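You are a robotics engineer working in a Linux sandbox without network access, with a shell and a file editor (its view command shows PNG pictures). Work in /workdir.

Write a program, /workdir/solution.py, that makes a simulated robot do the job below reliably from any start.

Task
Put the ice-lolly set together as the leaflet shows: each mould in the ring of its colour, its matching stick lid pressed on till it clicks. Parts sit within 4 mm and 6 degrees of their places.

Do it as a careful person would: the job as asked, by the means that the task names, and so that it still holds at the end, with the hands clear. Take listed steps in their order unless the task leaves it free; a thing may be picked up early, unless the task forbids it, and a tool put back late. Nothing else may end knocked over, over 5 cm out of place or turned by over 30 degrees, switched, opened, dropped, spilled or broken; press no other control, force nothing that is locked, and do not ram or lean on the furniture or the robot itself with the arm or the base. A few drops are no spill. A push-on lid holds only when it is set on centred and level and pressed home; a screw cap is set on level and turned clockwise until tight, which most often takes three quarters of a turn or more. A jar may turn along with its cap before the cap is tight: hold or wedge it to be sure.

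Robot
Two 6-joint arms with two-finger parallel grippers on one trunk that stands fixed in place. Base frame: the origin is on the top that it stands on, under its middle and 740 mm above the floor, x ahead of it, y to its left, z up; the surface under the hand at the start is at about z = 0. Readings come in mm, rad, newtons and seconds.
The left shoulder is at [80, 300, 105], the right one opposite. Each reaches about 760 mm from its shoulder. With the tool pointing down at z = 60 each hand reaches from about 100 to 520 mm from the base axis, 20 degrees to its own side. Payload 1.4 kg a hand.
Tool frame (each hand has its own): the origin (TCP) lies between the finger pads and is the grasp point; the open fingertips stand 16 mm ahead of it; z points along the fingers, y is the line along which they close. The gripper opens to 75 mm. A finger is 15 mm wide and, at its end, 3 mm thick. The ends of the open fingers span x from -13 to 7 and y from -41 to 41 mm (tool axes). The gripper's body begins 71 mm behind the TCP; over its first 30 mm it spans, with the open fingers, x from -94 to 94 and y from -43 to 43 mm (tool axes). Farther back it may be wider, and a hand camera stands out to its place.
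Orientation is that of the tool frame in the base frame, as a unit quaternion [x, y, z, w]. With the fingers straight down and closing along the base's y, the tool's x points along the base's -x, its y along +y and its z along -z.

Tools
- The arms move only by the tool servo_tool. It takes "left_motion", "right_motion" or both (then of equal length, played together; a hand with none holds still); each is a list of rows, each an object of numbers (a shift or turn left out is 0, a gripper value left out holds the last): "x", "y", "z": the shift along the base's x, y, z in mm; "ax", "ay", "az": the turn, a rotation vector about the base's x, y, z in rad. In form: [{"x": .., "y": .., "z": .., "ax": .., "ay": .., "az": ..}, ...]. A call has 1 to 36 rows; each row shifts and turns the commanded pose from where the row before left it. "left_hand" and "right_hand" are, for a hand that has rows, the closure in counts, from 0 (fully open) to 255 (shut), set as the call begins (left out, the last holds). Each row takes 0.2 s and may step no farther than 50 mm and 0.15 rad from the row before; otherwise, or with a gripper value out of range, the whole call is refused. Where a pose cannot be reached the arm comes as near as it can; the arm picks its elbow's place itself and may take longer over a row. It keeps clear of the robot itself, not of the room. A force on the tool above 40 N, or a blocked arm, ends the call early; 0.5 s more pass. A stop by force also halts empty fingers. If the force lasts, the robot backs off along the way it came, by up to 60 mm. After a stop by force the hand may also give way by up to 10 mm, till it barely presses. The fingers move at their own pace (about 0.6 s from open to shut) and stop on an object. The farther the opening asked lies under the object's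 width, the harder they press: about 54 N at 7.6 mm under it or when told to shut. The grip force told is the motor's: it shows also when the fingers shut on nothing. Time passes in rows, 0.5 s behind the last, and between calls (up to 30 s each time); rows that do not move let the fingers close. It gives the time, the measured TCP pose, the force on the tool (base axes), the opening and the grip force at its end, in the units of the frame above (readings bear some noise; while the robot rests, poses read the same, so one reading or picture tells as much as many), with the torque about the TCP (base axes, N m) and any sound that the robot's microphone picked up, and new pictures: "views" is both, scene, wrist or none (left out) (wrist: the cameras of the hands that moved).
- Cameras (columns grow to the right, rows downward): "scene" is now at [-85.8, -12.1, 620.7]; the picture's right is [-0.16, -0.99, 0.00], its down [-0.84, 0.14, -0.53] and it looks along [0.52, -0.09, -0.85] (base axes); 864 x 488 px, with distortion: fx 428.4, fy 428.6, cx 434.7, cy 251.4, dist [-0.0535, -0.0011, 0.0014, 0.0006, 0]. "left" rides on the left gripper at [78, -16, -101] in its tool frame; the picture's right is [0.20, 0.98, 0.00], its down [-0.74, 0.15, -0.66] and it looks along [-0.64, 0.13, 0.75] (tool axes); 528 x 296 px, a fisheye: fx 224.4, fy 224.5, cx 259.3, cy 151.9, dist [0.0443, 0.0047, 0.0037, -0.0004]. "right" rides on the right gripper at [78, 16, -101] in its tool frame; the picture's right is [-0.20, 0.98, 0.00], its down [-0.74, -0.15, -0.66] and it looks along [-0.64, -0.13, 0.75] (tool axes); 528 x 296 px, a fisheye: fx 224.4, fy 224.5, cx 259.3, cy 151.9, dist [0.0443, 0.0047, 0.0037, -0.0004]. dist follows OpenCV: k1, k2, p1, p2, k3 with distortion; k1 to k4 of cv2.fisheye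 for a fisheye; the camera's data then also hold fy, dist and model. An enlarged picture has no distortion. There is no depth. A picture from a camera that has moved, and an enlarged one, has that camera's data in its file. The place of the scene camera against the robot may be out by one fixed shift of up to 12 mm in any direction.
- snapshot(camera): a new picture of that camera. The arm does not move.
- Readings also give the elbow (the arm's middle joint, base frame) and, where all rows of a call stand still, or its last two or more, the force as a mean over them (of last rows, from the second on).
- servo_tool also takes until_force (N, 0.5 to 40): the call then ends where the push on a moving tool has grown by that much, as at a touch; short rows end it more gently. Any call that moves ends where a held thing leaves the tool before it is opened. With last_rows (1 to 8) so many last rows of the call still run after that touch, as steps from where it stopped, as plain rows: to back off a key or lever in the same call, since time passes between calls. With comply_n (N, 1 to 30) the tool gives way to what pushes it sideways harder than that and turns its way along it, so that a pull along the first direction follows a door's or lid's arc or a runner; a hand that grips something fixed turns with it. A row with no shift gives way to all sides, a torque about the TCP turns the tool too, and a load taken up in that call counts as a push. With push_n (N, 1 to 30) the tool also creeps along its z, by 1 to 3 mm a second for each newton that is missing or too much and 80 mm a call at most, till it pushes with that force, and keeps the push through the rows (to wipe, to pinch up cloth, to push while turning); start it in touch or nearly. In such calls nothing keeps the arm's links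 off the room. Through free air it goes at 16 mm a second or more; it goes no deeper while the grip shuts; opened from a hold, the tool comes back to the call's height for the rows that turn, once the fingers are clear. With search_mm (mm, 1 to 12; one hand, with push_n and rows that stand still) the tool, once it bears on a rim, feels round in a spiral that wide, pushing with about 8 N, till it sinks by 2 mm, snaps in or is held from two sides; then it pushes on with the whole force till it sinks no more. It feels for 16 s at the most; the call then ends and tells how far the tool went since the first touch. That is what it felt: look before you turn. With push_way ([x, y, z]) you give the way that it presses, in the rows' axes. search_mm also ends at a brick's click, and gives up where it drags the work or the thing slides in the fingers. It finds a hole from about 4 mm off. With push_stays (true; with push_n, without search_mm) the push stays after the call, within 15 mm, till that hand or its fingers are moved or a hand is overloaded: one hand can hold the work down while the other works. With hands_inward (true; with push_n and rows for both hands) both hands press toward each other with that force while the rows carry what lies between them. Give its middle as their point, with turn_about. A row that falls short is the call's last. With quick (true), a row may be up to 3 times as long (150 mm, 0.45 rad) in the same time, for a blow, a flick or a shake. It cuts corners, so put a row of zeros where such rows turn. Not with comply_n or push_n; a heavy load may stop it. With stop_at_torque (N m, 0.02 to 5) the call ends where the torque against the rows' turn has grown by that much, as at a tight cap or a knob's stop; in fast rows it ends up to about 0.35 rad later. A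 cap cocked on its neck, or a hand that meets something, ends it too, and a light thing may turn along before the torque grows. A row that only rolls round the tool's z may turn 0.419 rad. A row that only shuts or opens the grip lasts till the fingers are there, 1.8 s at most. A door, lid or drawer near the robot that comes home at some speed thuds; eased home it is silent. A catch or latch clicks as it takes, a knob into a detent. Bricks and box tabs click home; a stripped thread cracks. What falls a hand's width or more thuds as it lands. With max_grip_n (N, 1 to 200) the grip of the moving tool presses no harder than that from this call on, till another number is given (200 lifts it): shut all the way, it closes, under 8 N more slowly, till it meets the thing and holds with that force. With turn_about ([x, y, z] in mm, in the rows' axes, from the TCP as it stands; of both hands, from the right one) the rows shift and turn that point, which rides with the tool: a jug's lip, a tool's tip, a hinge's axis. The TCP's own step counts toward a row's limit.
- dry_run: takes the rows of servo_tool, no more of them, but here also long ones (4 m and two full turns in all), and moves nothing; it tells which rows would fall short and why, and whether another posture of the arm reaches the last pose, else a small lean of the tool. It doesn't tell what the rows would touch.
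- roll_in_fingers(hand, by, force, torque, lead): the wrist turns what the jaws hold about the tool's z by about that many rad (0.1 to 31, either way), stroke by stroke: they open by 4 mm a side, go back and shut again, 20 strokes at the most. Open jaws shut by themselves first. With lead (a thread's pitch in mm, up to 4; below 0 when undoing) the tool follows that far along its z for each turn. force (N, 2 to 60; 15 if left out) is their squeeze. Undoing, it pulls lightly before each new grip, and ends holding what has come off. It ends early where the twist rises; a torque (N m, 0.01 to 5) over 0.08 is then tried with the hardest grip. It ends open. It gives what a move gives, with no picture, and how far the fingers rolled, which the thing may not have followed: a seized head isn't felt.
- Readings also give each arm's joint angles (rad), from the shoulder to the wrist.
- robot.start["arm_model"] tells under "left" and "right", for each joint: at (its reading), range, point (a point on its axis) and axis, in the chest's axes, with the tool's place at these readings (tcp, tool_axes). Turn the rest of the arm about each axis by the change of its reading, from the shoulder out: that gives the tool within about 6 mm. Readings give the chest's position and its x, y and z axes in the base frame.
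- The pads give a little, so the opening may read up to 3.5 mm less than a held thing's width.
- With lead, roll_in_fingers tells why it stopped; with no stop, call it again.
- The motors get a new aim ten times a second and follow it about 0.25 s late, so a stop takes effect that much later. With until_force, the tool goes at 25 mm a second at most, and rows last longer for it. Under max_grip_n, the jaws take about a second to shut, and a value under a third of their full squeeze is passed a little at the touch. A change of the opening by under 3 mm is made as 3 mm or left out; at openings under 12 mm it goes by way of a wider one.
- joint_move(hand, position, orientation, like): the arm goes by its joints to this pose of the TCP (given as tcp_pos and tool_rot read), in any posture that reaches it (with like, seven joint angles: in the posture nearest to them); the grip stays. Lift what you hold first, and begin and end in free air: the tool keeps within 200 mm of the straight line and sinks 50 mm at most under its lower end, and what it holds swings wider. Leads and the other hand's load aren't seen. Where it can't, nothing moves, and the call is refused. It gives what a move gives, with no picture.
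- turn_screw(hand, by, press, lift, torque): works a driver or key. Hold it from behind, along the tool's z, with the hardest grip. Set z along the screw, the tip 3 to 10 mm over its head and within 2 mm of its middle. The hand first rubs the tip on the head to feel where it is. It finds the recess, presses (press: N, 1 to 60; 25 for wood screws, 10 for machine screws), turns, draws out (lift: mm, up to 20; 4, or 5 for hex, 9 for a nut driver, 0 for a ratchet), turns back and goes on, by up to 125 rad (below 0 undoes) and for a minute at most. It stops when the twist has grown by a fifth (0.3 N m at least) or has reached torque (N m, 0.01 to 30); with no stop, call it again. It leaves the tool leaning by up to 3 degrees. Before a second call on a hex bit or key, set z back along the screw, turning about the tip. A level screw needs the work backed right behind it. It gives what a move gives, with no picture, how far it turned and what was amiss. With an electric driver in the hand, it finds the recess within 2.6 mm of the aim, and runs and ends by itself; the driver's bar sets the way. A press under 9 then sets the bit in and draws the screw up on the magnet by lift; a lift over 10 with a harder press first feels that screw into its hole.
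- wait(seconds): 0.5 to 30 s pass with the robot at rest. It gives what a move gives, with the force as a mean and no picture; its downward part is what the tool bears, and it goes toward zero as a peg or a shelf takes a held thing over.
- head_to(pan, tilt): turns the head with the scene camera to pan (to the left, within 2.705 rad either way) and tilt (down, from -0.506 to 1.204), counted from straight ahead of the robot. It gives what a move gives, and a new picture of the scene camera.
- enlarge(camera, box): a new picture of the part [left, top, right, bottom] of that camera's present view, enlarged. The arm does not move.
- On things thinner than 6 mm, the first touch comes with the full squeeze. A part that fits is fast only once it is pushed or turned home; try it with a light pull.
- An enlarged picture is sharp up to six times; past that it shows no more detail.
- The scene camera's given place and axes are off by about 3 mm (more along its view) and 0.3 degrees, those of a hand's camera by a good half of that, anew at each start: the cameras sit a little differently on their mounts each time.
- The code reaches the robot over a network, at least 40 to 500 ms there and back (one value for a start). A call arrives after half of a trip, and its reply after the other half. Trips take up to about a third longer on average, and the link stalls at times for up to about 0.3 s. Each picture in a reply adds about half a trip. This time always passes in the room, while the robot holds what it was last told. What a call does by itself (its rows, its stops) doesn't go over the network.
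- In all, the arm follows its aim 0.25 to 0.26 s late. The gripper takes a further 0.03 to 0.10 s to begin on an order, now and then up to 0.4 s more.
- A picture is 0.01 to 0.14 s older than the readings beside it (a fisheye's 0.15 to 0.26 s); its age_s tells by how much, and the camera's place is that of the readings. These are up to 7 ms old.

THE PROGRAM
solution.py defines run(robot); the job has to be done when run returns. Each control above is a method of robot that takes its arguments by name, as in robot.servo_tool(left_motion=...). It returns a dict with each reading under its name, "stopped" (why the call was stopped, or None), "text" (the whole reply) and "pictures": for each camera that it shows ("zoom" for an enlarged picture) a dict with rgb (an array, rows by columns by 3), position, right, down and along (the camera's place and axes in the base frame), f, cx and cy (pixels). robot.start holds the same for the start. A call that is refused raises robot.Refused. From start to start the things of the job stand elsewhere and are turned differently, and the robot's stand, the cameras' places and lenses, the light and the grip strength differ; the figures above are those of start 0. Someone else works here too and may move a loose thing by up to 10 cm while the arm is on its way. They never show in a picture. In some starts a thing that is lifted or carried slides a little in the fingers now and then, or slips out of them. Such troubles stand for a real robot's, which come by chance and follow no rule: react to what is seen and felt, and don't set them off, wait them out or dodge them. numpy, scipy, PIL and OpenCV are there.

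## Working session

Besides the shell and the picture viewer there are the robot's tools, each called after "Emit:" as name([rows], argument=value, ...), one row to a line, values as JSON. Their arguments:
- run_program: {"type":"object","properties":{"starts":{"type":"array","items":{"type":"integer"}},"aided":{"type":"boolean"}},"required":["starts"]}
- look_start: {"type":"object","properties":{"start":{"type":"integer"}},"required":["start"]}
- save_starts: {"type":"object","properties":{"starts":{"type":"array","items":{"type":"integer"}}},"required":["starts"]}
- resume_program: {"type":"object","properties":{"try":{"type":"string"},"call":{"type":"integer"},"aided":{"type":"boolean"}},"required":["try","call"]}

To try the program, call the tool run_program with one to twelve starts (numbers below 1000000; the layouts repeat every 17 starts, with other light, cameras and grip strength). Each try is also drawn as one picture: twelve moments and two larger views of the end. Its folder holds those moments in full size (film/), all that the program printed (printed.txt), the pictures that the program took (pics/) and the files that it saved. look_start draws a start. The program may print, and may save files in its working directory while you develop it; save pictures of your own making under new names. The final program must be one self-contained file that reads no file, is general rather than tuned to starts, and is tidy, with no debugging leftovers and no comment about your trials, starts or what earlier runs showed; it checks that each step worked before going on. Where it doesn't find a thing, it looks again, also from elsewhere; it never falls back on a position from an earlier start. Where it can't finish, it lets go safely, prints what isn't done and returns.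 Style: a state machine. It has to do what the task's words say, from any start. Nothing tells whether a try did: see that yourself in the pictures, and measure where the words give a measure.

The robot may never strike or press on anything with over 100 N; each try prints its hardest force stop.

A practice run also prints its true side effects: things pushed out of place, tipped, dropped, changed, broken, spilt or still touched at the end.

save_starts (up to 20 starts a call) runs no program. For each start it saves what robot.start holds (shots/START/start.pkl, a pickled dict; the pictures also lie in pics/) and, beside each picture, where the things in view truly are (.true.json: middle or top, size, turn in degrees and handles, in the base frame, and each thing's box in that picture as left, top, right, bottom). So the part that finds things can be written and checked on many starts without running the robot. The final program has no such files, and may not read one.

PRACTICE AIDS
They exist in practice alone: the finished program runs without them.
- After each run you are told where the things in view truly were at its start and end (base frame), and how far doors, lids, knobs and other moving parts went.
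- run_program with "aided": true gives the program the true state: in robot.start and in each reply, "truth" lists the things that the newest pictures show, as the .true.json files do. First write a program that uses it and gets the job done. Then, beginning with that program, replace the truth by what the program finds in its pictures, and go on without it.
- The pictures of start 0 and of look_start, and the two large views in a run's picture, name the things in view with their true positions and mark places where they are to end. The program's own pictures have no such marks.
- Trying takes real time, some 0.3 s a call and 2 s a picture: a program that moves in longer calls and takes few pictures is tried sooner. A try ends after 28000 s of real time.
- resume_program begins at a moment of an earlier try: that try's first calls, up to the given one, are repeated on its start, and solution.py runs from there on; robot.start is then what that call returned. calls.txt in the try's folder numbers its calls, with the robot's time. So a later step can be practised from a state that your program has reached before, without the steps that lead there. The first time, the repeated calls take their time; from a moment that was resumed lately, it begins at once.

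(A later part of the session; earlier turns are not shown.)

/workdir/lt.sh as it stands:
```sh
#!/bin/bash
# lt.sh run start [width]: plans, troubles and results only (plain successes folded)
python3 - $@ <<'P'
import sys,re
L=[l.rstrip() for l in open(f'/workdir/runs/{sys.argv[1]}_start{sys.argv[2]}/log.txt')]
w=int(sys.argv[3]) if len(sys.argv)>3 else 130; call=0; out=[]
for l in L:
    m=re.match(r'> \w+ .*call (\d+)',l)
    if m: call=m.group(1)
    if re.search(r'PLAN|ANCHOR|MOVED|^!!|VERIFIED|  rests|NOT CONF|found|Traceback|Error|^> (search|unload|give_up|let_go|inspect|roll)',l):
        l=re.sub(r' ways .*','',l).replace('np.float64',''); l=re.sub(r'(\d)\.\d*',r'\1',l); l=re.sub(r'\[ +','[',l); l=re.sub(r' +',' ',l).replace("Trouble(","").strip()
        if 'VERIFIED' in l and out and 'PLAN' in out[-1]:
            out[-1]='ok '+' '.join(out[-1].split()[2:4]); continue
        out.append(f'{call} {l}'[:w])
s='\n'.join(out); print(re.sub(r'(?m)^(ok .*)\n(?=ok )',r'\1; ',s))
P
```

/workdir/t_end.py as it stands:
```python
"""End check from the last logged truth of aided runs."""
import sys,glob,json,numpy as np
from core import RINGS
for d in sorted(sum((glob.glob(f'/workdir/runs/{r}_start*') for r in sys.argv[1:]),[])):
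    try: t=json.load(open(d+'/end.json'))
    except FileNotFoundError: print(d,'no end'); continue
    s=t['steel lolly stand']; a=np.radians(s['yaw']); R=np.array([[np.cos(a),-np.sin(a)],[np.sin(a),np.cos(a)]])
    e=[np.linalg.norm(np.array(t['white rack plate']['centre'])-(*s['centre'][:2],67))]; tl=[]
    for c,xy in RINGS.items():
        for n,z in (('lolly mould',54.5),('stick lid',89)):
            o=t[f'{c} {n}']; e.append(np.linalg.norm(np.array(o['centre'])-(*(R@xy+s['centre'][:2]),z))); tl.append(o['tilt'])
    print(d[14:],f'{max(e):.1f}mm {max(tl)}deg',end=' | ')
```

Emit:
run_program(starts=[112,120,124,125,126,127,128,130,131,132,133,134], aided=true)

```text
start 112: the program ran to its end; ended at 1039 s after 488 calls; force stops 0; side effects: none; picture: runs/042_start112/film.png
truly, at the start (base frame, mm): steel lolly stand middle [381.0, -77.0, 34.0], turned -90.0 degrees; white rack plate middle [293.0, -456.0, 25.0], turned 95.0 degrees; green lolly mould middle [510.0, 287.0, 51.0], turned 130.0 degrees; purple lolly mould middle [418.0, 208.0, 51.0], turned -91.0 degrees; orange lolly mould middle [517.0, 84.0, 51.0], turned 88.0 degrees; yellow lolly mould middle [228.0, 231.0, 51.0], turned 62.0 degrees; red lolly mould middle [202.0, 157.0, 43.0], turned -93.0 degrees; blue lolly mould middle [625.0, 216.0, 18.0], turned -100.0 degrees; blue stick lid middle [484.0, -303.0, 56.0], turned -82.0 degrees; yellow stick lid middle [496.0, -382.0, 56.0], turned -82.0 degrees; red stick lid middle [491.0, -595.0, 24.0], turned -5.0 degrees; orange stick lid middle [413.0, -217.0, 24.0], turned 75.0 degrees; green stick lid middle [421.0, -393.0, 56.0], turned -82.0 degrees; purple stick lid middle [507.0, -635.0, 24.0],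 turned 158.0 degrees; left mould board middle [378.0, 209.0, 22.0], turned -91.0 degrees; small teal t-shirt middle [369.0, 449.0, 43.0], its own corners (two of the hem, then the upper outer ends) [[363.0, 514.0, 5.0], [372.0, 456.0, 5.0], [263.0, 413.0, 5.0], [444.0, 502.0, 5.0]], the middle of its top edge [347.0, 403.0, 12.0], 16% lying open
truly, at the end (base frame, mm): steel lolly stand middle [381.0, -77.0, 34.0], turned -90.0 degrees; white rack plate middle [382.0, -76.0, 67.0], turned -90.0 degrees; green lolly mould middle [336.0, -12.0, 55.0], turned 83.0 degrees; purple lolly mould middle [335.0, -140.0, 55.0], turned -160.0 degrees; orange lolly mould middle [428.0, -77.0, 55.0], turned 67.0 degrees; yellow lolly mould middle [428.0, -141.0, 55.0], turned -9.0 degrees; red lolly mould middle [429.0, -14.0, 55.0], turned -104.0 degrees; blue lolly mould middle [336.0, -77.0, 55.0], turned 135.0 degrees; blue stick lid middle [336.0, -77.0, 89.0], turned -32.0 degrees; yellow stick lid middle [428.0, -141.0, 89.0], turned -31.0 degrees; red stick lid middle [429.0, -14.0, 89.0], turned -42.0 degrees; orange stick lid middle [428.0, -77.0, 89.0], turned 57.0 degrees; green stick lid middle [336.0, -12.0, 89.0], turned -8.0 degrees; purple stick lid middle [335.0, -140.0, 89.0], turned 174.0 degrees
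calls 488 undone 0 carries 18 troubles 0 real 810s cpu 69s

start 120: the program ran to its end; ended at 1071 s after 515 calls; force stops 0; side effects: none; picture: runs/042_start120/film.png
truly, at the start (base frame, mm): steel lolly stand middle [345.0, -80.0, 34.0], turned -90.0 degrees; white rack plate middle [214.0, -420.0, 25.0], turned 96.0 degrees; green lolly mould middle [313.0, 87.0, 51.0], turned -12.0 degrees; purple lolly mould middle [415.0, 225.0, 51.0], turned -90.0 degrees; orange lolly mould middle [415.0, 145.0, 51.0], turned -90.0 degrees; yellow lolly mould middle [266.0, 187.0, 51.0], turned 157.0 degrees; red lolly mould middle [330.0, 225.0, 51.0], turned -90.0 degrees; blue lolly mould middle [497.0, 242.0, 51.0], turned 142.0 degrees; blue stick lid middle [524.0, -21.0, 24.0], turned 42.0 degrees; yellow stick lid middle [560.0, -406.0, 24.0], turned -38.0 degrees; red stick lid middle [497.0, -465.0, 56.0], turned -90.0 degrees; orange stick lid middle [550.0, -159.0, 24.0], turned -52.0 degrees; green stick lid middle [423.0, -470.0, 30.0], turned 162.0 degrees; purple stick lid middle [553.0, -535.0, 24.0], turned -2.0 degrees; left mould board middle [375.0, 225.0, 22.0], turned -90.0 degrees; small teal t-shirt middle [369.0, 449.0, 43.0], its own corners (two of the hem, then the upper outer ends) [[363.0, 514.0, 5.0], [372.0, 456.0, 5.0], [263.0, 413.0, 5.0], [444.0, 502.0, 5.0]], the middle of its top edge [347.0, 403.0, 12.0], 16% lying open
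truly, at the end (base frame, mm): steel lolly stand middle [345.0, -80.0, 34.0], turned -90.0 degrees; white rack plate middle [346.0, -79.0, 67.0], turned -90.0 degrees; green lolly mould middle [300.0, -15.0, 55.0], turned -36.0 degrees; purple lolly mould middle [299.0, -144.0, 55.0], turned -127.0 degrees; orange lolly mould middle [390.0, -81.0, 55.0], turned -105.0 degrees; yellow lolly mould middle [391.0, -144.0, 55.0], turned 133.0 degrees; red lolly mould middle [392.0, -15.0, 55.0], turned -176.0 degrees; blue lolly mould middle [301.0, -78.0, 55.0], turned 15.0 degrees; blue stick lid middle [301.0, -78.0, 89.0], turned -147.0 degrees; yellow stick lid middle [391.0, -144.0, 89.0], turned -110.0 degrees; red stick lid middle [392.0, -15.0, 89.0], turned -32.0 degrees; orange stick lid middle [390.0, -81.0, 89.0], turned 170.0 degrees; green stick lid middle [300.0, -15.0, 89.0], turned -101.0 degrees; purple stick lid middle [299.0, -144.0, 89.0], turned -27.0 degrees
calls 515 undone 0 carries 19 troubles 0 real 814s cpu 63s

start 124: the program ran to its end; ended at 918 s after 478 calls; force stops 0; side effects: none; picture: runs/042_start124/film.png
truly, at the start (base frame, mm): steel lolly stand middle [373.0, -196.0, 34.0], turned 173.0 degrees; white rack plate middle [242.0, -512.0, 25.0], turned 167.0 degrees; green lolly mould middle [415.0, 205.0, 51.0], turned -90.0 degrees; purple lolly mould middle [415.0, 125.0, 51.0], turned -90.0 degrees; orange lolly mould middle [428.0, -88.0, 23.0], turned -16.0 degrees; yellow lolly mould middle [238.0, 176.0, 51.0], turned -16.0 degrees; red lolly mould middle [206.0, 91.0, 43.0], turned 131.0 degrees; blue lolly mould middle [481.0, 103.0, 51.0], turned -148.0 degrees; blue stick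 lid middle [497.0, -405.0, 56.0], turned -90.0 degrees; yellow stick lid middle [497.0, -485.0, 56.0], turned -90.0 degrees; red stick lid middle [545.0, -653.0, 24.0], turned -96.0 degrees; orange stick lid middle [514.0, -221.0, 17.0], turned -157.0 degrees; green stick lid middle [422.0, -485.0, 56.0], turned -90.0 degrees; purple stick lid middle [414.0, -651.0, 24.0], turned -130.0 degrees; small teal t-shirt middle [369.0, 349.0, 42.0], its own corners (two of the hem, then the upper outer ends) [[363.0, 414.0, 5.0], [372.0, 356.0, 5.0], [263.0, 313.0, 5.0], [444.0, 402.0, 5.0]], the middle of its top edge [347.0, 303.0, 12.0], 17% lying open; washing basket middle [355.0, 355.0, 45.0], turned 180.0 degrees
truly, at the end (base frame, mm): steel lolly stand middle [373.0, -196.0, 34.0], turned 173.0 degrees; white rack plate middle [374.0, -196.0, 67.0], turned 174.0 degrees; green lolly mould middle [443.0, -157.0, 55.0], turned -128.0 degrees; purple lolly mould middle [314.0, -144.0, 55.0], turned -111.0 degrees; orange lolly mould middle [368.0, -243.0, 55.0], turned 64.0 degrees; yellow lolly mould middle [305.0, -234.0, 55.0], turned -52.0 degrees; red lolly mould middle [433.0, -248.0, 55.0], turned 65.0 degrees; blue lolly mould middle [379.0, -150.0, 55.0], turned -168.0 degrees; blue stick lid middle [379.0, -150.0, 89.0], turned -53.0 degrees; yellow stick lid middle [305.0, -234.0, 89.0], turned -70.0 degrees; red stick lid middle [433.0, -248.0, 89.0], turned 168.0 degrees; orange stick lid middle [368.0, -243.0, 89.0], turned -126.0 degrees; green stick lid middle [443.0, -157.0, 89.0], turned -21.0 degrees; purple stick lid middle [314.0, -144.0, 89.0], turned -123.0 degrees
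calls 478 undone 0 carries 17 troubles 0 real 724s cpu 56s

start 125: the program ran to its end; ended at 1082 s after 502 calls; force stops 0; side effects: none; picture: runs/042_start125/film.png
truly, at the start (base frame, mm): steel lolly stand middle [329.0, 45.0, 34.0], turned -26.0 degrees; white rack plate middle [269.0, -388.0, 25.0], turned -80.0 degrees; green lolly mould middle [483.0, 336.0, 51.0], turned -59.0 degrees; purple lolly mould middle [415.0, 325.0, 51.0], turned -90.0 degrees; orange lolly mould middle [515.0, 208.0, 51.0], turned 155.0 degrees; yellow lolly mould middle [257.0, 266.0, 51.0], turned 123.0 degrees; red lolly mould middle [265.0, 419.0, 51.0], turned -145.0 degrees; blue lolly mould middle [330.0, 245.0, 51.0], turned -90.0 degrees; blue stick lid middle [555.0, -106.0, 24.0], turned 81.0 degrees; yellow stick lid middle [482.0, -294.0, 56.0], turned -91.0 degrees; red stick lid middle [414.0, -521.0, 24.0], turned 132.0 degrees; orange stick lid middle [517.0, 31.0, 24.0], turned 2.0 degrees; green stick lid middle [407.0, -293.0, 56.0], turned -91.0 degrees; purple stick lid middle [404.0, -487.0, 24.0], turned -109.0 degrees; right mould board middle [360.0, -292.0, 32.0], turned -91.0 degrees; left mould board middle [375.0, 325.0, 22.0], turned -90.0 degrees
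truly, at the end (base frame, mm): steel lolly stand middle [329.0, 45.0, 34.0], turned -26.0 degrees; white rack plate middle [330.0, 46.0, 67.0], turned -25.0 degrees; green lolly mould middle [252.0, 32.0, 55.0], turned -122.0 degrees; purple lolly mould middle [367.0, -23.0, 55.0], turned -154.0 degrees; orange lolly mould middle [350.0, 86.0, 55.0], turned -174.0 degrees; yellow lolly mould middle [408.0, 60.0, 55.0], turned 39.0 degrees; red lolly mould middle [292.0, 114.0, 55.0], turned 83.0 degrees; blue lolly mould middle [311.0, 4.0, 55.0], turned -173.0 degrees; blue stick lid middle [311.0, 4.0, 89.0], turned -15.0 degrees; yellow stick lid middle [408.0, 60.0, 89.0], turned -40.0 degrees; red stick lid middle [292.0, 114.0, 89.0], turned -173.0 degrees; orange stick lid middle [350.0, 86.0, 89.0], turned -161.0 degrees; green stick lid middle [252.0, 32.0, 89.0], turned -31.0 degrees; purple stick lid middle [367.0, -23.0, 89.0], turned -137.0 degrees
calls 502 undone 0 carries 19 troubles 0 real 854s cpu 67s

start 126: the program ran to its end; ended at 1126 s after 478 calls; force stops 0; side effects: none; picture: runs/042_start126/film.png
truly, at the start (base frame, mm): steel lolly stand middle [295.0, 58.0, 34.0], turned -11.0 degrees; white rack plate middle [278.0, -221.0, 25.0], turned -174.0 degrees; green lolly mould middle [497.0, 408.0, 51.0], turned -141.0 degrees; purple lolly mould middle [485.0, 296.0, 51.0], turned -28.0 degrees; orange lolly mould middle [504.0, 50.0, 43.0], turned 59.0 degrees; yellow lolly mould middle [240.0, 381.0, 51.0], turned 180.0 degrees; red lolly mould middle [246.0, 281.0, 51.0], turned -113.0 degrees; blue lolly mould middle [330.0, 245.0, 51.0], turned -90.0 degrees; blue stick lid middle [463.0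, -30.0, 24.0], turned -107.0 degrees; yellow stick lid middle [476.0, -446.0, 24.0], turned -8.0 degrees; red stick lid middle [318.0, -420.0, 32.0], turned -128.0 degrees; orange stick lid middle [439.0, -208.0, 56.0], turned -89.0 degrees; green stick lid middle [440.0, -288.0, 56.0], turned -89.0 degrees; purple stick lid middle [606.0, -534.0, 24.0], turned 64.0 degrees; left mould board middle [375.0, 325.0, 22.0], turned -90.0 degrees; right mould board middle [393.0, -288.0, 32.0], turned -89.0 degrees
truly, at the end (base frame, mm): steel lolly stand middle [295.0, 58.0, 34.0], turned -11.0 degrees; white rack plate middle [295.0, 59.0, 67.0], turned -11.0 degrees; green lolly mould middle [224.0, 26.0, 55.0], turned 168.0 degrees; purple lolly mould middle [349.0, 1.0, 55.0], turned -78.0 degrees; orange lolly mould middle [305.0, 104.0, 55.0], turned 130.0 degrees; yellow lolly mould middle [368.0, 90.0, 55.0], turned 179.0 degrees; red lolly mould middle [242.0, 115.0, 55.0], turned -175.0 degrees; blue lolly mould middle [286.0, 13.0, 55.0], turned -175.0 degrees; blue stick lid middle [286.0, 13.0, 89.0], turned -94.0 degrees; yellow stick lid middle [368.0, 90.0, 89.0], turned 138.0 degrees; red stick lid middle [242.0, 115.0, 89.0], turned -114.0 degrees; orange stick lid middle [305.0, 104.0, 89.0], turned -44.0 degrees; green stick lid middle [224.0, 26.0, 89.0], turned -28.0 degrees; purple stick lid middle [349.0, 1.0, 89.0], turned -92.0 degrees
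calls 478 undone 0 carries 18 troubles 0 real 825s cpu 50s

start 127: the program ran to its end; ended at 1951 s after 847 calls; force stops 0; side effects: none; picture: runs/042_start127/film.png
truly, at the start (base frame, mm): steel lolly stand middle [361.0, 7.0, 34.0], turned 179.0 degrees; white rack plate middle [265.0, -237.0, 25.0], turned -93.0 degrees; green lolly mould middle [415.0, 405.0, 51.0], turned -90.0 degrees; purple lolly mould middle [511.0, 402.0, 51.0], turned 68.0 degrees; orange lolly mould middle [395.0, 186.0, 51.0], turned -150.0 degrees; yellow lolly mould middle [330.0, 405.0, 51.0], turned -90.0 degrees; red lolly mould middle [258.0, 380.0, 51.0], turned 118.0 degrees; blue lolly mould middle [619.0, 269.0, 18.0], turned -100.0 degrees; blue stick lid middle [543.0, -129.0, 24.0], turned -30.0 degrees; yellow stick lid middle [497.0, -285.0, 56.0], turned -90.0 degrees; red stick lid middle [376.0, -439.0, 24.0], turned -102.0 degrees; orange stick lid middle [450.0, -129.0, 24.0], turned 52.0 degrees; green stick lid middle [494.0, -485.0, 24.0], turned -83.0 degrees; purple stick lid middle [422.0, -365.0, 56.0], turned -90.0 degrees; left mould board middle [375.0, 325.0, 22.0], turned -90.0 degrees; right mould board middle [375.0, -285.0, 32.0], turned -90.0 degrees
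truly, at the end (base frame, mm): steel lolly stand middle [361.0, 7.0, 34.0], turned 179.0 degrees; white rack plate middle [361.0, 7.0, 67.0], turned 178.0 degrees; green lolly mould middle [427.0, 52.0, 55.0], turned 115.0 degrees; purple lolly mould middle [299.0, 55.0, 55.0], turned 13.0 degrees; orange lolly mould middle [360.0, -38.0, 55.0], turned 179.0 degrees; yellow lolly mould middle [297.0, -36.0, 55.0], turned -136.0 degrees; red lolly mould middle [424.0, -40.0, 55.0], turned -10.0 degrees; blue lolly mould middle [363.0, 52.0, 55.0], turned -17.0 degrees; blue stick lid middle [363.0, 52.0, 89.0], turned 40.0 degrees; yellow stick lid middle [297.0, -36.0, 89.0], turned -45.0 degrees; red stick lid middle [424.0, -40.0, 89.0], turned 165.0 degrees; orange stick lid middle [360.0, -38.0, 89.0], turned 131.0 degrees; green stick lid middle [427.0, 52.0, 89.0], turned 23.0 degrees; purple stick lid middle [299.0, 55.0, 89.0], turned -34.0 degrees
calls 847 undone 0 carries 26 troubles 13 real 1400s cpu 119s

start 128: the program ran to its end; ended at 1010 s after 483 calls; force stops 0; side effects: none; picture: runs/042_start128/film.png
truly, at the start (base frame, mm): steel lolly stand middle [303.0, -173.0, 34.0], turned -151.0 degrees; white rack plate middle [226.0, -482.0, 25.0], turned -87.0 degrees; green lolly mould middle [447.0, 206.0, 51.0], turned 13.0 degrees; purple lolly mould middle [499.0, 131.0, 51.0], turned 0.0 degrees; orange lolly mould middle [483.0, 19.0, 51.0], turned 164.0 degrees; yellow lolly mould middle [217.0, 218.0, 51.0], turned 111.0 degrees; red lolly mould middle [209.0, 74.0, 51.0], turned -18.0 degrees; blue lolly mould middle [301.0, 40.0, 51.0], turned -90.0 degrees; blue stick lid middle [471.0, -386.0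, 56.0], turned -79.0 degrees; yellow stick lid middle [517.0, -624.0, 23.0], turned 0.0 degrees; red stick lid middle [501.0, -543.0, 56.0], turned -79.0 degrees; orange stick lid middle [352.0, -418.0, 32.0], turned -98.0 degrees; green stick lid middle [412.0, -478.0, 56.0], turned -79.0 degrees; purple stick lid middle [324.0, -690.0, 24.0], turned -30.0 degrees; small teal t-shirt middle [369.0, 349.0, 42.0], its own corners (two of the hem, then the upper outer ends) [[363.0, 414.0, 5.0], [372.0, 356.0, 5.0], [263.0, 313.0, 5.0], [444.0, 402.0, 5.0]], the middle of its top edge [347.0, 303.0, 12.0], 17% lying open; washing basket middle [355.0, 355.0, 45.0], turned 180.0 degrees
truly, at the end (base frame, mm): steel lolly stand middle [303.0, -173.0, 34.0], turned -151.0 degrees; white rack plate middle [304.0, -173.0, 67.0], turned -150.0 degrees; green lolly mould middle [337.0, -100.0, 55.0], turned 16.0 degrees; purple lolly mould middle [225.0, -166.0, 55.0], turned -46.0 degrees; orange lolly mould middle [327.0, -214.0, 55.0], turned 126.0 degrees; yellow lolly mould middle [269.0, -245.0, 55.0], turned 11.0 degrees; red lolly mould middle [382.0, -183.0, 55.0], turned -67.0 degrees; blue lolly mould middle [281.0, -134.0, 55.0], turned -77.0 degrees; blue stick lid middle [281.0, -134.0, 89.0], turned -31.0 degrees; yellow stick lid middle [269.0, -245.0, 89.0], turned -87.0 degrees; red stick lid middle [382.0, -183.0, 89.0], turned -29.0 degrees; orange stick lid middle [327.0, -214.0, 89.0], turned 143.0 degrees; green stick lid middle [337.0, -100.0, 89.0], turned -13.0 degrees; purple stick lid middle [225.0, -166.0, 89.0], turned 61.0 degrees
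calls 483 undone 0 carries 17 troubles 0 real 791s cpu 51s

start 130: the program ran to its end; ended at 1067 s after 487 calls; force stops 0; side effects: none; picture: runs/042_start130/film.png
truly, at the start (base frame, mm): steel lolly stand middle [242.0, -74.0, 34.0], turned -75.0 degrees; white rack plate middle [244.0, -461.0, 25.0], turned 92.0 degrees; green lolly mould middle [473.0, 265.0, 51.0], turned 66.0 degrees; purple lolly mould middle [462.0, 153.0, 51.0], turned 137.0 degrees; orange lolly mould middle [383.0, 18.0, 19.0], turned 158.0 degrees; yellow lolly mould middle [173.0, 278.0, 51.0], turned 92.0 degrees; red lolly mould middle [178.0, 201.0, 51.0], turned 129.0 degrees; blue lolly mould middle [280.0, 145.0, 51.0], turned -90.0 degrees; blue stick lid middle [458.0, -150.0, 24.0], turned 158.0 degrees; yellow stick lid middle [499.0, -639.0, 24.0], turned -79.0 degrees; red stick lid middle [443.0, -446.0, 56.0], turned -90.0 degrees; orange stick lid middle [321.0, -273.0, 32.0], turned -21.0 degrees; green stick lid middle [367.0, -366.0, 56.0], turned -90.0 degrees; purple stick lid middle [368.0, -446.0, 56.0], turned -90.0 degrees; left mould board middle [325.0, 225.0, 22.0], turned -90.0 degrees; small teal t-shirt middle [319.0, 449.0, 43.0], its own corners (two of the hem, then the upper outer ends) [[313.0, 514.0, 5.0], [322.0, 456.0, 5.0], [213.0, 413.0, 5.0], [394.0, 502.0, 5.0]], the middle of its top edge [297.0, 403.0, 12.0], 16% lying open
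truly, at the end (base frame, mm): steel lolly stand middle [242.0, -74.0, 34.0], turned -75.0 degrees; white rack plate middle [241.0, -74.0, 67.0], turned -75.0 degrees; green lolly mould middle [181.0, -22.0, 55.0], turned 0.0 degrees; purple lolly mould middle [214.0, -147.0, 55.0], turned 85.0 degrees; orange lolly mould middle [285.0, -63.0, 55.0], turned 30.0 degrees; yellow lolly mould middle [301.0, -125.0, 55.0], turned 60.0 degrees; red lolly mould middle [269.0, -1.0, 55.0], turned 119.0 degrees; blue lolly mould middle [198.0, -85.0, 55.0], turned 127.0 degrees; blue stick lid middle [198.0, -85.0, 89.0], turned -87.0 degrees; yellow stick lid middle [301.0, -125.0, 89.0], turned 42.0 degrees; red stick lid middle [269.0, -1.0, 89.0], turned 0.0 degrees; orange stick lid middle [285.0, -63.0, 89.0], turned -73.0 degrees; green stick lid middle [181.0, -22.0, 89.0], turned -3.0 degrees; purple stick lid middle [214.0, -147.0, 89.0], turned -60.0 degrees
calls 487 undone 0 carries 18 troubles 0 real 811s cpu 58s

start 131: the program ran to its end; ended at 1099 s after 563 calls; force stops 0; side effects: none; picture: runs/042_start131/film.png
truly, at the start (base frame, mm): steel lolly stand middle [345.0, -80.0, 34.0], turned -90.0 degrees; white rack plate middle [256.0, -379.0, 25.0], turned 84.0 degrees; green lolly mould middle [415.0, 305.0, 51.0], turned -90.0 degrees; purple lolly mould middle [518.0, 199.0, 51.0], turned 50.0 degrees; orange lolly mould middle [492.0, 67.0, 43.0], turned 174.0 degrees; yellow lolly mould middle [269.0, 308.0, 51.0], turned 119.0 degrees; red lolly mould middle [265.0, 199.0, 51.0], turned -87.0 degrees; blue lolly mould middle [330.0, 145.0, 51.0], turned -90.0 degrees; blue stick lid middle [437.0,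 -198.0, 24.0], turned 158.0 degrees; yellow stick lid middle [255.0, -610.0, 24.0], turned -100.0 degrees; red stick lid middle [704.0, -522.0, 24.0], turned -65.0 degrees; orange stick lid middle [490.0, -110.0, 24.0], turned -109.0 degrees; green stick lid middle [384.0, -629.0, 24.0], turned 145.0 degrees; purple stick lid middle [422.0, -465.0, 56.0], turned -90.0 degrees; left mould board middle [375.0, 225.0, 22.0], turned -90.0 degrees; right mould board middle [375.0, -385.0, 32.0], turned -90.0 degrees
truly, at the end (base frame, mm): steel lolly stand middle [345.0, -80.0, 34.0], turned -90.0 degrees; white rack plate middle [346.0, -79.0, 67.0], turned -90.0 degrees; green lolly mould middle [299.0, -14.0, 55.0], turned -135.0 degrees; purple lolly mould middle [300.0, -144.0, 55.0], turned 11.0 degrees; orange lolly mould middle [392.0, -79.0, 55.0], turned 158.0 degrees; yellow lolly mould middle [391.0, -144.0, 55.0], turned 15.0 degrees; red lolly mould middle [392.0, -14.0, 55.0], turned -168.0 degrees; blue lolly mould middle [300.0, -80.0, 55.0], turned 175.0 degrees; blue stick lid middle [300.0, -80.0, 89.0], turned -36.0 degrees; yellow stick lid middle [391.0, -144.0, 89.0], turned 46.0 degrees; red stick lid middle [392.0, -14.0, 89.0], turned 59.0 degrees; orange stick lid middle [392.0, -79.0, 89.0], turned -164.0 degrees; green stick lid middle [299.0, -14.0, 89.0], turned -149.0 degrees; purple stick lid middle [300.0, -144.0, 89.0], turned -46.0 degrees
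calls 563 undone 0 carries 20 troubles 1 real 852s cpu 67s

start 132: the program ran to its end; ended at 1601 s after 649 calls; force stops 0; side effects: none; picture: runs/042_start132/film.png
truly, at the start (base frame, mm): steel lolly stand middle [326.0, 43.0, 34.0], turned 178.0 degrees; white rack plate middle [235.0, -321.0, 25.0], turned -99.0 degrees; green lolly mould middle [468.0, 426.0, 51.0], turned 84.0 degrees; purple lolly mould middle [489.0, 337.0, 51.0], turned -72.0 degrees; orange lolly mould middle [499.0, 78.0, 43.0], turned -37.0 degrees; yellow lolly mould middle [276.0, 425.0, 51.0], turned 176.0 degrees; red lolly mould middle [254.0, 342.0, 51.0], turned -24.0 degrees; blue lolly mould middle [315.0, 136.0, 25.0], turned 127.0 degrees; blue stick lid middle [498.0, -104.0, 24.0], turned -131.0 degrees; yellow stick lid middle [418.0, -324.0, 32.0], turned -131.0 degrees; orange stick lid middle [374.0, -185.0, 32.0], turned 92.0 degrees; green stick lid middle [357.0, -392.0, 32.0], turned -71.0 degrees; purple stick lid middle [418.0, -392.0, 56.0], turned -94.0 degrees; right mould board middle [377.0, -309.0, 32.0], turned -94.0 degrees; left mould board middle [375.0, 325.0, 22.0], turned -90.0 degrees; small teal t-shirt middle [369.0, 549.0, 43.0], its own corners (two of the hem, then the upper outer ends) [[363.0, 614.0, 5.0], [372.0, 556.0, 5.0], [263.0, 513.0, 5.0], [444.0, 602.0, 5.0]], the middle of its top edge [347.0, 503.0, 12.0], 16% lying open
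truly, at the end (base frame, mm): steel lolly stand middle [326.0, 43.0, 34.0], turned 178.0 degrees; white rack plate middle [325.0, 43.0, 67.0], turned 178.0 degrees; green lolly mould middle [392.0, 88.0, 55.0], turned 10.0 degrees; purple lolly mould middle [263.0, 90.0, 55.0], turned -102.0 degrees; orange lolly mould middle [324.0, -3.0, 55.0], turned -51.0 degrees; yellow lolly mould middle [260.0, -2.0, 55.0], turned 43.0 degrees; red lolly mould middle [388.0, -4.0, 55.0], turned 4.0 degrees; blue lolly mould middle [327.0, 88.0, 55.0], turned -162.0 degrees; blue stick lid middle [327.0, 88.0, 89.0], turned 173.0 degrees; yellow stick lid middle [260.0, -2.0, 89.0], turned -164.0 degrees; red stick lid middle [388.0, -4.0, 89.0], turned -33.0 degrees; orange stick lid middle [324.0, -3.0, 89.0], turned -114.0 degrees; green stick lid middle [392.0, 88.0, 89.0], turned 119.0 degrees; purple stick lid middle [263.0, 90.0, 89.0], turned 177.0 degrees
calls 649 undone 0 carries 22 troubles 3 real 1207s cpu 195s

start 133: the program ran to its end; ended at 968 s after 487 calls; force stops 0; side effects: none; picture: runs/042_start133/film.png
truly, at the start (base frame, mm): steel lolly stand middle [270.0, -52.0, 34.0], turned -87.0 degrees; white rack plate middle [222.0, -385.0, 25.0], turned 99.0 degrees; green lolly mould middle [469.0, 308.0, 51.0], turned -39.0 degrees; purple lolly mould middle [458.0, 386.0, 51.0], turned -33.0 degrees; orange lolly mould middle [476.0, 109.0, 43.0], turned -160.0 degrees; yellow lolly mould middle [217.0, 326.0, 51.0], turned -152.0 degrees; red lolly mould middle [218.0, 243.0, 51.0], turned -179.0 degrees; blue lolly mould middle [427.0, 241.0, 51.0], turned -12.0 degrees; blue stick lid middle [450.0, 40.0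, 24.0], turned 53.0 degrees; yellow stick lid middle [476.0, -578.0, 24.0], turned 148.0 degrees; red stick lid middle [369.0, -540.0, 24.0], turned -107.0 degrees; orange stick lid middle [444.0, -160.0, 24.0], turned -161.0 degrees; green stick lid middle [372.0, -335.0, 56.0], turned -90.0 degrees; purple stick lid middle [372.0, -415.0, 56.0], turned -90.0 degrees; left mould board middle [325.0, 275.0, 22.0], turned -90.0 degrees; right mould board middle [325.0, -335.0, 32.0], turned -90.0 degrees
truly, at the end (base frame, mm): steel lolly stand middle [270.0, -52.0, 34.0], turned -87.0 degrees; white rack plate middle [271.0, -52.0, 67.0], turned -87.0 degrees; green lolly mould middle [222.0, 9.0, 55.0], turned -109.0 degrees; purple lolly mould middle [229.0, -118.0, 55.0], turned 173.0 degrees; orange lolly mould middle [317.0, -50.0, 55.0], turned -177.0 degrees; yellow lolly mould middle [321.0, -113.0, 55.0], turned 76.0 degrees; red lolly mould middle [313.0, 15.0, 55.0], turned -139.0 degrees; blue lolly mould middle [226.0, -56.0, 55.0], turned -131.0 degrees; blue stick lid middle [226.0, -56.0, 89.0], turned 133.0 degrees; yellow stick lid middle [321.0, -113.0, 89.0], turned 151.0 degrees; red stick lid middle [313.0, 15.0, 89.0], turned -68.0 degrees; orange stick lid middle [317.0, -50.0, 89.0], turned -125.0 degrees; green stick lid middle [222.0, 9.0, 89.0], turned -29.0 degrees; purple stick lid middle [229.0, -118.0, 89.0], turned -13.0 degrees
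calls 487 undone 0 carries 18 troubles 0 real 756s cpu 46s

start 134: the program ran to its end; ended at 1013 s after 699 calls; force stops 0; side effects: none; picture: runs/042_start134/film.png
truly, at the start (base frame, mm): steel lolly stand middle [316.0, 36.0, 34.0], turned 0.0 degrees; white rack plate middle [295.0, -268.0, 25.0], turned -85.0 degrees; green lolly mould middle [476.0, 373.0, 51.0], turned 78.0 degrees; purple lolly mould middle [415.0, 325.0, 51.0], turned -90.0 degrees; orange lolly mould middle [385.0, 133.0, 24.0], turned 20.0 degrees; yellow lolly mould middle [270.0, 432.0, 51.0], turned 145.0 degrees; red lolly mould middle [248.0, 349.0, 51.0], turned 66.0 degrees; blue lolly mould middle [478.0, 264.0, 51.0], turned -86.0 degrees; blue stick lid middle [492.0, -16.0, 24.0], turned 119.0 degrees; yellow stick lid middle [492.0, -251.0, 56.0], turned -85.0 degrees; red stick lid middle [565.0, -367.0, 24.0], turned -6.0 degrees; orange stick lid middle [410.0, -178.0, 56.0], turned -85.0 degrees; green stick lid middle [417.0, -258.0, 56.0], turned -85.0 degrees; purple stick lid middle [424.0, -337.0, 56.0], turned -85.0 degrees; right mould board middle [370.0, -262.0, 32.0], turned -85.0 degrees; left mould board middle [375.0, 325.0, 22.0], turned -90.0 degrees
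truly, at the end (base frame, mm): steel lolly stand middle [316.0, 36.0, 34.0], turned 0.0 degrees; white rack plate middle [317.0, 35.0, 68.0], turned 0.0 degrees; green lolly mould middle [476.0, 373.0, 51.0], turned 78.0 degrees; purple lolly mould middle [415.0, 325.0, 51.0], turned -90.0 degrees; orange lolly mould middle [388.0, 137.0, 23.0], turned 21.0 degrees; yellow lolly mould middle [270.0, 432.0, 51.0], turned 145.0 degrees; red lolly mould middle [248.0, 349.0, 51.0], turned 66.0 degrees; blue lolly mould middle [478.0, 264.0, 51.0], turned -86.0 degrees; blue stick lid middle [492.0, -16.0, 24.0], turned 119.0 degrees; yellow stick lid middle [492.0, -251.0, 56.0], turned -85.0 degrees; red stick lid middle [565.0, -367.0, 24.0], turned -6.0 degrees; orange stick lid middle [410.0, -178.0, 56.0], turned -85.0 degrees; green stick lid middle [417.0, -258.0, 56.0], turned -85.0 degrees; purple stick lid middle [424.0, -337.0, 56.0], turned -85.0 degrees
calls 699 undone 13 carries 15 troubles 9 real 1032s cpu 154s
```

```bash
cd /workdir && ./lt.sh 042 134 150; echo -----; ./lt.sh 042 127 150; echo ----; ./lt.sh 042 132 130;  echo ----; ./lt.sh 042 131 130; python3 t_end.py 042
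```

```text
39 > search call 39
50 PLAN plate [295 -268 13] t0 right w8 lean 22 r0 to SEAT
61 !! seat_plate 'the plate did not go down into its place')
68 fit17 NOT CONFIRMED stand [320 33 0 ] t0
70 fit18 NOT CONFIRMED stand [320 33 0 ] t0
80 > unload plate call 80
89 rests plate [265 -331 13] t0
93 > search plate call 93
104 PLAN plate [265 -331 13] t0 right w8 lean 8 r0 to SEAT
118 !! seat_plate 'the plate did not go down into its place')
139 fit30 NOT CONFIRMED stand [320 33 0 ] t0
141 fit31 NOT CONFIRMED stand [320 33 0 ] t0
151 > unload plate call 151
159 > unload plate call 159
159 > let_go plate call 159
159 MOVED white rack plate [304, 27, 55] -> [305, 30, 48] t 15 call 161
162 MOVED white rack plate [304, 30, 48] -> [309, 32, 29] t 0 call 163
172 PLAN plate [310 32 17] t0 right w8 lean 38 r0 to SEAT
180 !! grasp 'the right arm was stopped: stopped in row 9 (right hand): the held thing left the tool; the commanded pose is now the measured one')
192 fit38 NOT CONFIRMED stand [315 29 -0 ] t0
202 PLAN plate [308 30 17] t0 right w8 lean 8 r0 to SEAT
212 !! seat_plate 'the plate did not go down into its place')
228 fit47 NOT CONFIRMED stand [315 29 -0 ] t0
230 fit48 NOT CONFIRMED stand [315 29 -0 ] t0
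240 > unload plate call 240
240 !! carry 'the right arm finds no free way')
242 > unload plate call 242
242 !! carry 'the right arm finds no free way')
242 > unload plate call 242
251 rests plate [257 -244 13] t0
255 > search plate call 255
266 PLAN plate [257 -244 13] t0 left w8 lean 45 r0 to SEAT
278 !! seat_plate 'the plate did not go down into its place')
288 fit58 NOT CONFIRMED stand [320 32 0 ] t0
290 fit59 NOT CONFIRMED stand [320 32 0 ] t0
300 > unload plate call 300
302 !! lay_down 'the left hand is caught on something')
307 > unload plate call 307
316 rests plate [246 -161 15] t1
319 > search plate call 319
330 PLAN plate [246 -161 15] t1 left w8 lean 38 r0 to SEAT
356 rests plate [317 36 56] t4
358 fit74 NOT CONFIRMED stand [320 32 0 ] t0
359 fit75 NOT CONFIRMED stand [320 32 0 ] t0
368 PLAN plate [317 36 56] t4 left w8 lean 30 r0 to SEAT
386 rests plate [316 36 56] t3
388 fit83 NOT CONFIRMED stand [315 36 -0 ] t0
398 PLAN plate [316 36 56] t3 left w8 lean 30 r0 to SEAT
416 rests plate [317 36 56] t3
418 fit91 NOT CONFIRMED stand [315 36 -0 ] t0
428 PLAN plate [317 36 56] t3 left w8 lean 30 r0 to SEAT
456 rests plate [317 36 56] t3
458 fit101 NOT CONFIRMED stand [315 36 -0 ] t0
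468 PLAN plate [317 36 56] t3 left w8 lean 30 r0 to SEAT
490 rests plate [316 36 56] t3
492 fit109 NOT CONFIRMED stand [315 36 -0 ] t0
502 PLAN plate [316 36 56] t3 left w8 lean 30 r0 to SEAT
523 rests plate [316 36 56] t4
525 fit117 NOT CONFIRMED stand [315 36 -0 ] t0
526 fit118 NOT CONFIRMED stand [315 36 -0 ] t0
535 > search plate call 535
546 PLAN plate [316 36 56] t4 left w8 lean 30 r0 to SEAT
559 !! seat_plate 'the plate did not go down into its place')
565 fit124 NOT CONFIRMED stand [320 26 -0 ] t0
567 fit125 NOT CONFIRMED stand [320 26 -0 ] t0
587 rests plate [317 36 56] t4
589 fit130 NOT CONFIRMED stand [315 37 -0 ] t0
599 PLAN plate [317 36 56] t4 left w8 lean 30 r0 to SEAT
621 rests plate [317 36 56] t4
623 fit139 NOT CONFIRMED stand [315 37 -0 ] t0
633 PLAN plate [317 36 56] t4 left w8 lean 30 r0 to SEAT
655 rests plate [317 36 56] t4
657 fit148 NOT CONFIRMED stand [315 37 -0 ] t0
667 PLAN plate [317 36 56] t4 left w8 lean 30 r0 to SEAT
687 rests plate [317 36 56] t4
689 fit156 NOT CONFIRMED stand [315 37 -0 ] t0
-----
35 fit11 NOT CONFIRMED lid rack [375 -284 -0 ] t0
ok plate [265; ok yellow mould; ok orange mould; ok red mould; ok purple mould
157 PLAN blue mould [620 269 18] t85 left w42 lean 135 r1 to [151 461 21] t86
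165 !! carry 'the left arm was stopped: stopped in row 8 (left hand): the held thing left the tool; the commanded pose is now the measured one')
166 MOVED blue lolly mould [632, 236, 19] -> [636, 280, 19] t 86 call 167
167 found blue mould [638 281 18] t85
182 PLAN blue mould [638 281 18] t85 left w42 lean 135 r1 to [273 -304 29] t86
197 MOVED blue lolly mould [260, -262, 27] -> [271, -257, 26] t 86 call 198
199 rests blue mould [267 -254 31] t85
ok blue mould
228 PLAN green mould [416 406 50] t0 left w42 lean 30 r0 to SEAT
238 !! carry 'the left arm was stopped: stopped in row 13 (left hand): the held thing left the tool; the commanded pose is now the measured one')
240 found green mould [557 194 23] t73 unsure
256 > inspect green mould call 256
256 found green mould [541 195 25] t88 unsure
260 > inspect green mould call 260
260 found green mould [520 189 51] t172 unsure
264 > inspect green mould call 264
264 found green mould [548 197 25] t87 unsure
267 > inspect green mould call 267
268 PLAN green mould [548 197 25] t87 left w42 lean -60 r1 to SEAT
276 !! carry 'the green mould cannot be made out in the hand')
287 !! carry 'the green mould cannot be made out in the hand')
299 !! carry 'the green mould cannot be made out in the hand')
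302 > unload green mould call 302
307 MOVED green lolly mould [268, -250, 54] -> [273, -256, 51] t 180 call 308
309 rests green mould [265 -251 49] t2
313 PLAN green mould [265 -251 49] t2 right w42 lean 30 r0 to SEAT
327 !! seat_mould 'the green mould did not go down into its place')
344 !! seat_mould 'the green mould did not go down into its place')
362 !! seat_mould 'the green mould did not go down into its place')
369 > unload green mould call 369
374 MOVED green lolly mould [313, -331, 58] -> [319, -341, 51] t 180 call 375
376 rests green mould [311 -334 51] t2
379 PLAN green mould [311 -334 51] t2 right w42 lean 30 r0 to SEAT
384 !! grasp 'the fingers closed to 32 mm on the green mould')
403 PLAN green mould [319 -339 40] t7 right w42 lean 30 r0 to SEAT
415 !! seat_mould 'the green mould cannot be made out in the hand')
430 !! seat_mould 'the green mould did not go down into its place')
445 !! carry 'the green mould is no longer in the hand')
446 MOVED green lolly mould [424, 52, 122] -> [313, -300, 638] t 56 call 447
462 > search green mould call 462
473 > search green mould call 473
484 > search green mould call 484
486 > search green mould call 486
486 MOVED green lolly mould [313, -301, 639] -> [346, -322, 80] t 106 call 488
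486 MOVED yellow stick lid [497, -285, 56] -> [504, -275, 56] t 0 call 488
486 MOVED red stick lid [376, -439, 24] -> [383, -441, 24] t 113 call 488
486 MOVED orange stick lid [450, -129, 24] -> [446, -94, 24] t 113 call 488
486 MOVED purple stick lid [422, -365, 56] -> [431, -355, 56] t 0 call 488
486 MOVED right mould board [375, -285, 32] -> [382, -276, 32] t 0 call 488
486 found green mould [747 -79 42] t0 unsure
489 > inspect green mould call 489
489 MOVED green lolly mould [344, -321, 79] -> [670, -280, 213] t 92 call 490
492 > search green mould call 492
492 MOVED green lolly mould [670, -280, 213] -> [593, -494, 19] t 86 call 493
492 !! search 'the right arm was stopped: stopped in row 12 (right hand): the held thing left the tool; the commanded pose is now the measured one')
494 fit210 NOT CONFIRMED orange lid [450 -129 24] t112 ((273), (1584))
494 found orange lid [441 -93 31] t127
494 found green mould [592 -494 19] t86
510 PLAN green mould [592 -494 19] t86 right w42 lean 120 r1 to [271 -475 21] t86
529 rests green mould [233 -494 21] t86
532 PLAN green mould [233 -494 21] t86 right w42 lean 60 r0 to SEAT
549 MOVED green lolly mould [427, 51, 63] -> [426, 51, 56] t 7 call 550
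551 rests green mould [426 51 54] t5
ok green mould; ok yellow lid
603 PLAN orange lid [441 -93 31] t127 right w8 lean 142 r0 to [275 -340 29 ] t112
620 rests orange lid [272 -346 31] t113
ok orange lid
649 PLAN red lid [376 -439 24] t113 right w8 lean -75 r1 to [332 -244 28] t71
666 rests red lid [333 -236 25 ] t71
ok red lid; ok purple lid
721 PLAN blue lid [543 -129 24] t113 left w8 lean -142 r1 to [144 465 21 ] t112
743 rests blue lid [151 463 24] t113
746 fit291 NOT CONFIRMED lid rack [384 -276 -0 ] t0
ok blue lid
788 PLAN green lid [494 -484 24] t112 right w43 lean 120 r1 to [299 -320 28] t71
806 rests green lid [299 -315 25] t71
ok green lid
----
36 fit11 NOT CONFIRMED lid rack [377 -309 -0 ] t0
47 PLAN blue mould [316 136 24] t73 right w42 lean -30 r0 to [283 -492 85 ] t0
64 rests blue mould [283 -498 40] t1
67 fit18 NOT CONFIRMED lid rack [377 -309 -0 ] t0
ok plate [235; ok yellow mould; ok orange mould; ok red mould; ok purple mould; ok blue mould; ok green mould
247 > inspect yellow lid call 247
247 found yellow lid [417 -323 30] t112
250 PLAN yellow lid [417 -323 30] t112 right w73 lean 120 r4 to ROLL
254 MOVED yellow stick lid [418, -324, 32] -> [426, -327, 32] t 113 call 255
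256 > roll yellow lid call 256
258 found yellow lid [427 -327 32] t113
268 PLAN orange lid [375 -185 31] t127 right w43 lean 105 r1 to [182 -504 20] t71
279 > unload orange lid call 279
287 rests orange lid [301 -298 22] t69
ok orange lid; ok red lid
352 PLAN purple lid [419 -392 55] t0 right w16 lean -22 r0 to [140 366 20] t71
366 !! lay_down 'the right arm was stopped: out of reach')
369 !! recover 'the right arm was stopped: out of reach')
380 > unload purple lid call 380
389 rests purple lid [302 -107 20] t70
392 PLAN green lid [358 -392 32] t113 right w8 lean -75 r1 to [153 -346 20] t71
409 rests green lid [150 -354 19] t70
412 PLAN yellow lid [427 -327 32] t113 right w66 lean 99 r4 to ROLL
416 MOVED yellow stick lid [427, -327, 32] -> [434, -331, 32] t 113 call 417
420 > roll yellow lid call 420
420 MOVED yellow stick lid [434, -332, 32] -> [427, -326, 32] t 112 call 421
422 found yellow lid [427 -326 32] t113 unsure
432 > inspect yellow lid call 432
432 found yellow lid [431 -334 34] t111
435 !! choose 'no way to take the yellow lid')
452 > inspect yellow lid call 452
452 found yellow lid [427 -328 31] t112
455 PLAN yellow lid [427 -328 31] t112 right w66 lean 107 r6 to ROLL
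463 > roll yellow lid call 463
463 MOVED yellow stick lid [427, -326, 32] -> [398, -308, 32] t 112 call 464
465 found yellow lid [398 -308 32 ] t113
475 PLAN yellow lid [398 -308 32 ] t113 right w16 lean 89 r1 to PINCH
485 > unload yellow lid call 485
494 rests yellow lid [140 -60 12] t72
ok yellow lid; ok purple lid
559 PLAN blue lid [498 -104 24 ] t112 left w8 lean -75 r1 to [169 328 20] t71
578 rests blue lid [169 334 19] t71
ok blue lid; ok green lid
----
37 > inspect blue lid call 37
37 found blue lid [437 -197 23] t113 unsure
40 > inspect blue lid call 40
40 found blue lid [437 -198 24] t113
ok plate [255; ok yellow mould
94 PLAN orange mould [492 67 42] t1 left w42 lean 30 r0 to SEAT
114 MOVED orange lolly mould [391, -81, 70] -> [391, -81, 55] t 0 call 115
116 VERIFIED orange mould [391 -80 54] t0
119 PLAN red mould [266 199 50] t1 left w42 lean 30 r0 to SEAT
139 MOVED red lolly mould [391, -17, 70] -> [391, -17, 55] t 0 call 140
141 VERIFIED red mould [391 -16 54] t0
ok purple mould; ok blue mould
198 PLAN green mould [416 305 50] t0 left w42 lean 30 r0 to SEAT
218 MOVED green lolly mould [300, -16, 63] -> [300, -15, 56] t 11 call 219
220 rests green mould [300 -15 55] t11
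ok green mould
240 PLAN yellow lid [256 -611 24] t113 right w8 lean 112 r0 to [257 -379 29 ] t112
259 rests yellow lid [254 -386 33] t113
ok yellow lid
295 PLAN orange lid [490 -110 24] t113 right w43 lean -83 r1 to [269 -475 28] t71
314 rests orange lid [275 -472 26] t70
ok orange lid
343 PLAN red lid [703 -521 23] t112 right w8 lean -61 r0 to PINCH
351 MOVED red stick lid [704, -522, 24] -> [702, -528, 30] t 100 call 352
354 > unload red lid call 354
362 rests red lid [156 220 20 ] t109
365 PLAN red lid [156 220 20 ] t109 right w43 lean -67 r1 to [313 -439 28] t71
384 rests red lid [316 -434 20] t69
ok red lid; ok purple lid
445 PLAN blue lid [437 -198 24] t113 right w43 lean 120 r1 to [167 -77 20] t71
455 !! carry 'the right arm was stopped: out of reach')
467 > unload blue lid call 467
475 rests blue lid [302 -424 26] t71
ok blue lid
506 PLAN green lid [384 -630 24] t112 right w8 lean -82 r2 to [301 -380 28] t71
523 rests green lid [301 -387 27] t71
ok green lid
042_start112 2.3mm 0deg | 042_start120 2.9mm 0deg | 042_start124 2.6mm 0deg | 042_start125 2.2mm 0deg | 042_start126 1.8mm 0deg | 042_start127 2.1mm 0deg | 042_start128 2.3mm 0deg | 042_start130 2.3mm 0deg | 042_start131 2.3mm 0deg | 042_start132 1.5mm 0deg | 042_start133 2.6mm 0deg | 042_start134 551.2mm 112deg | 
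```

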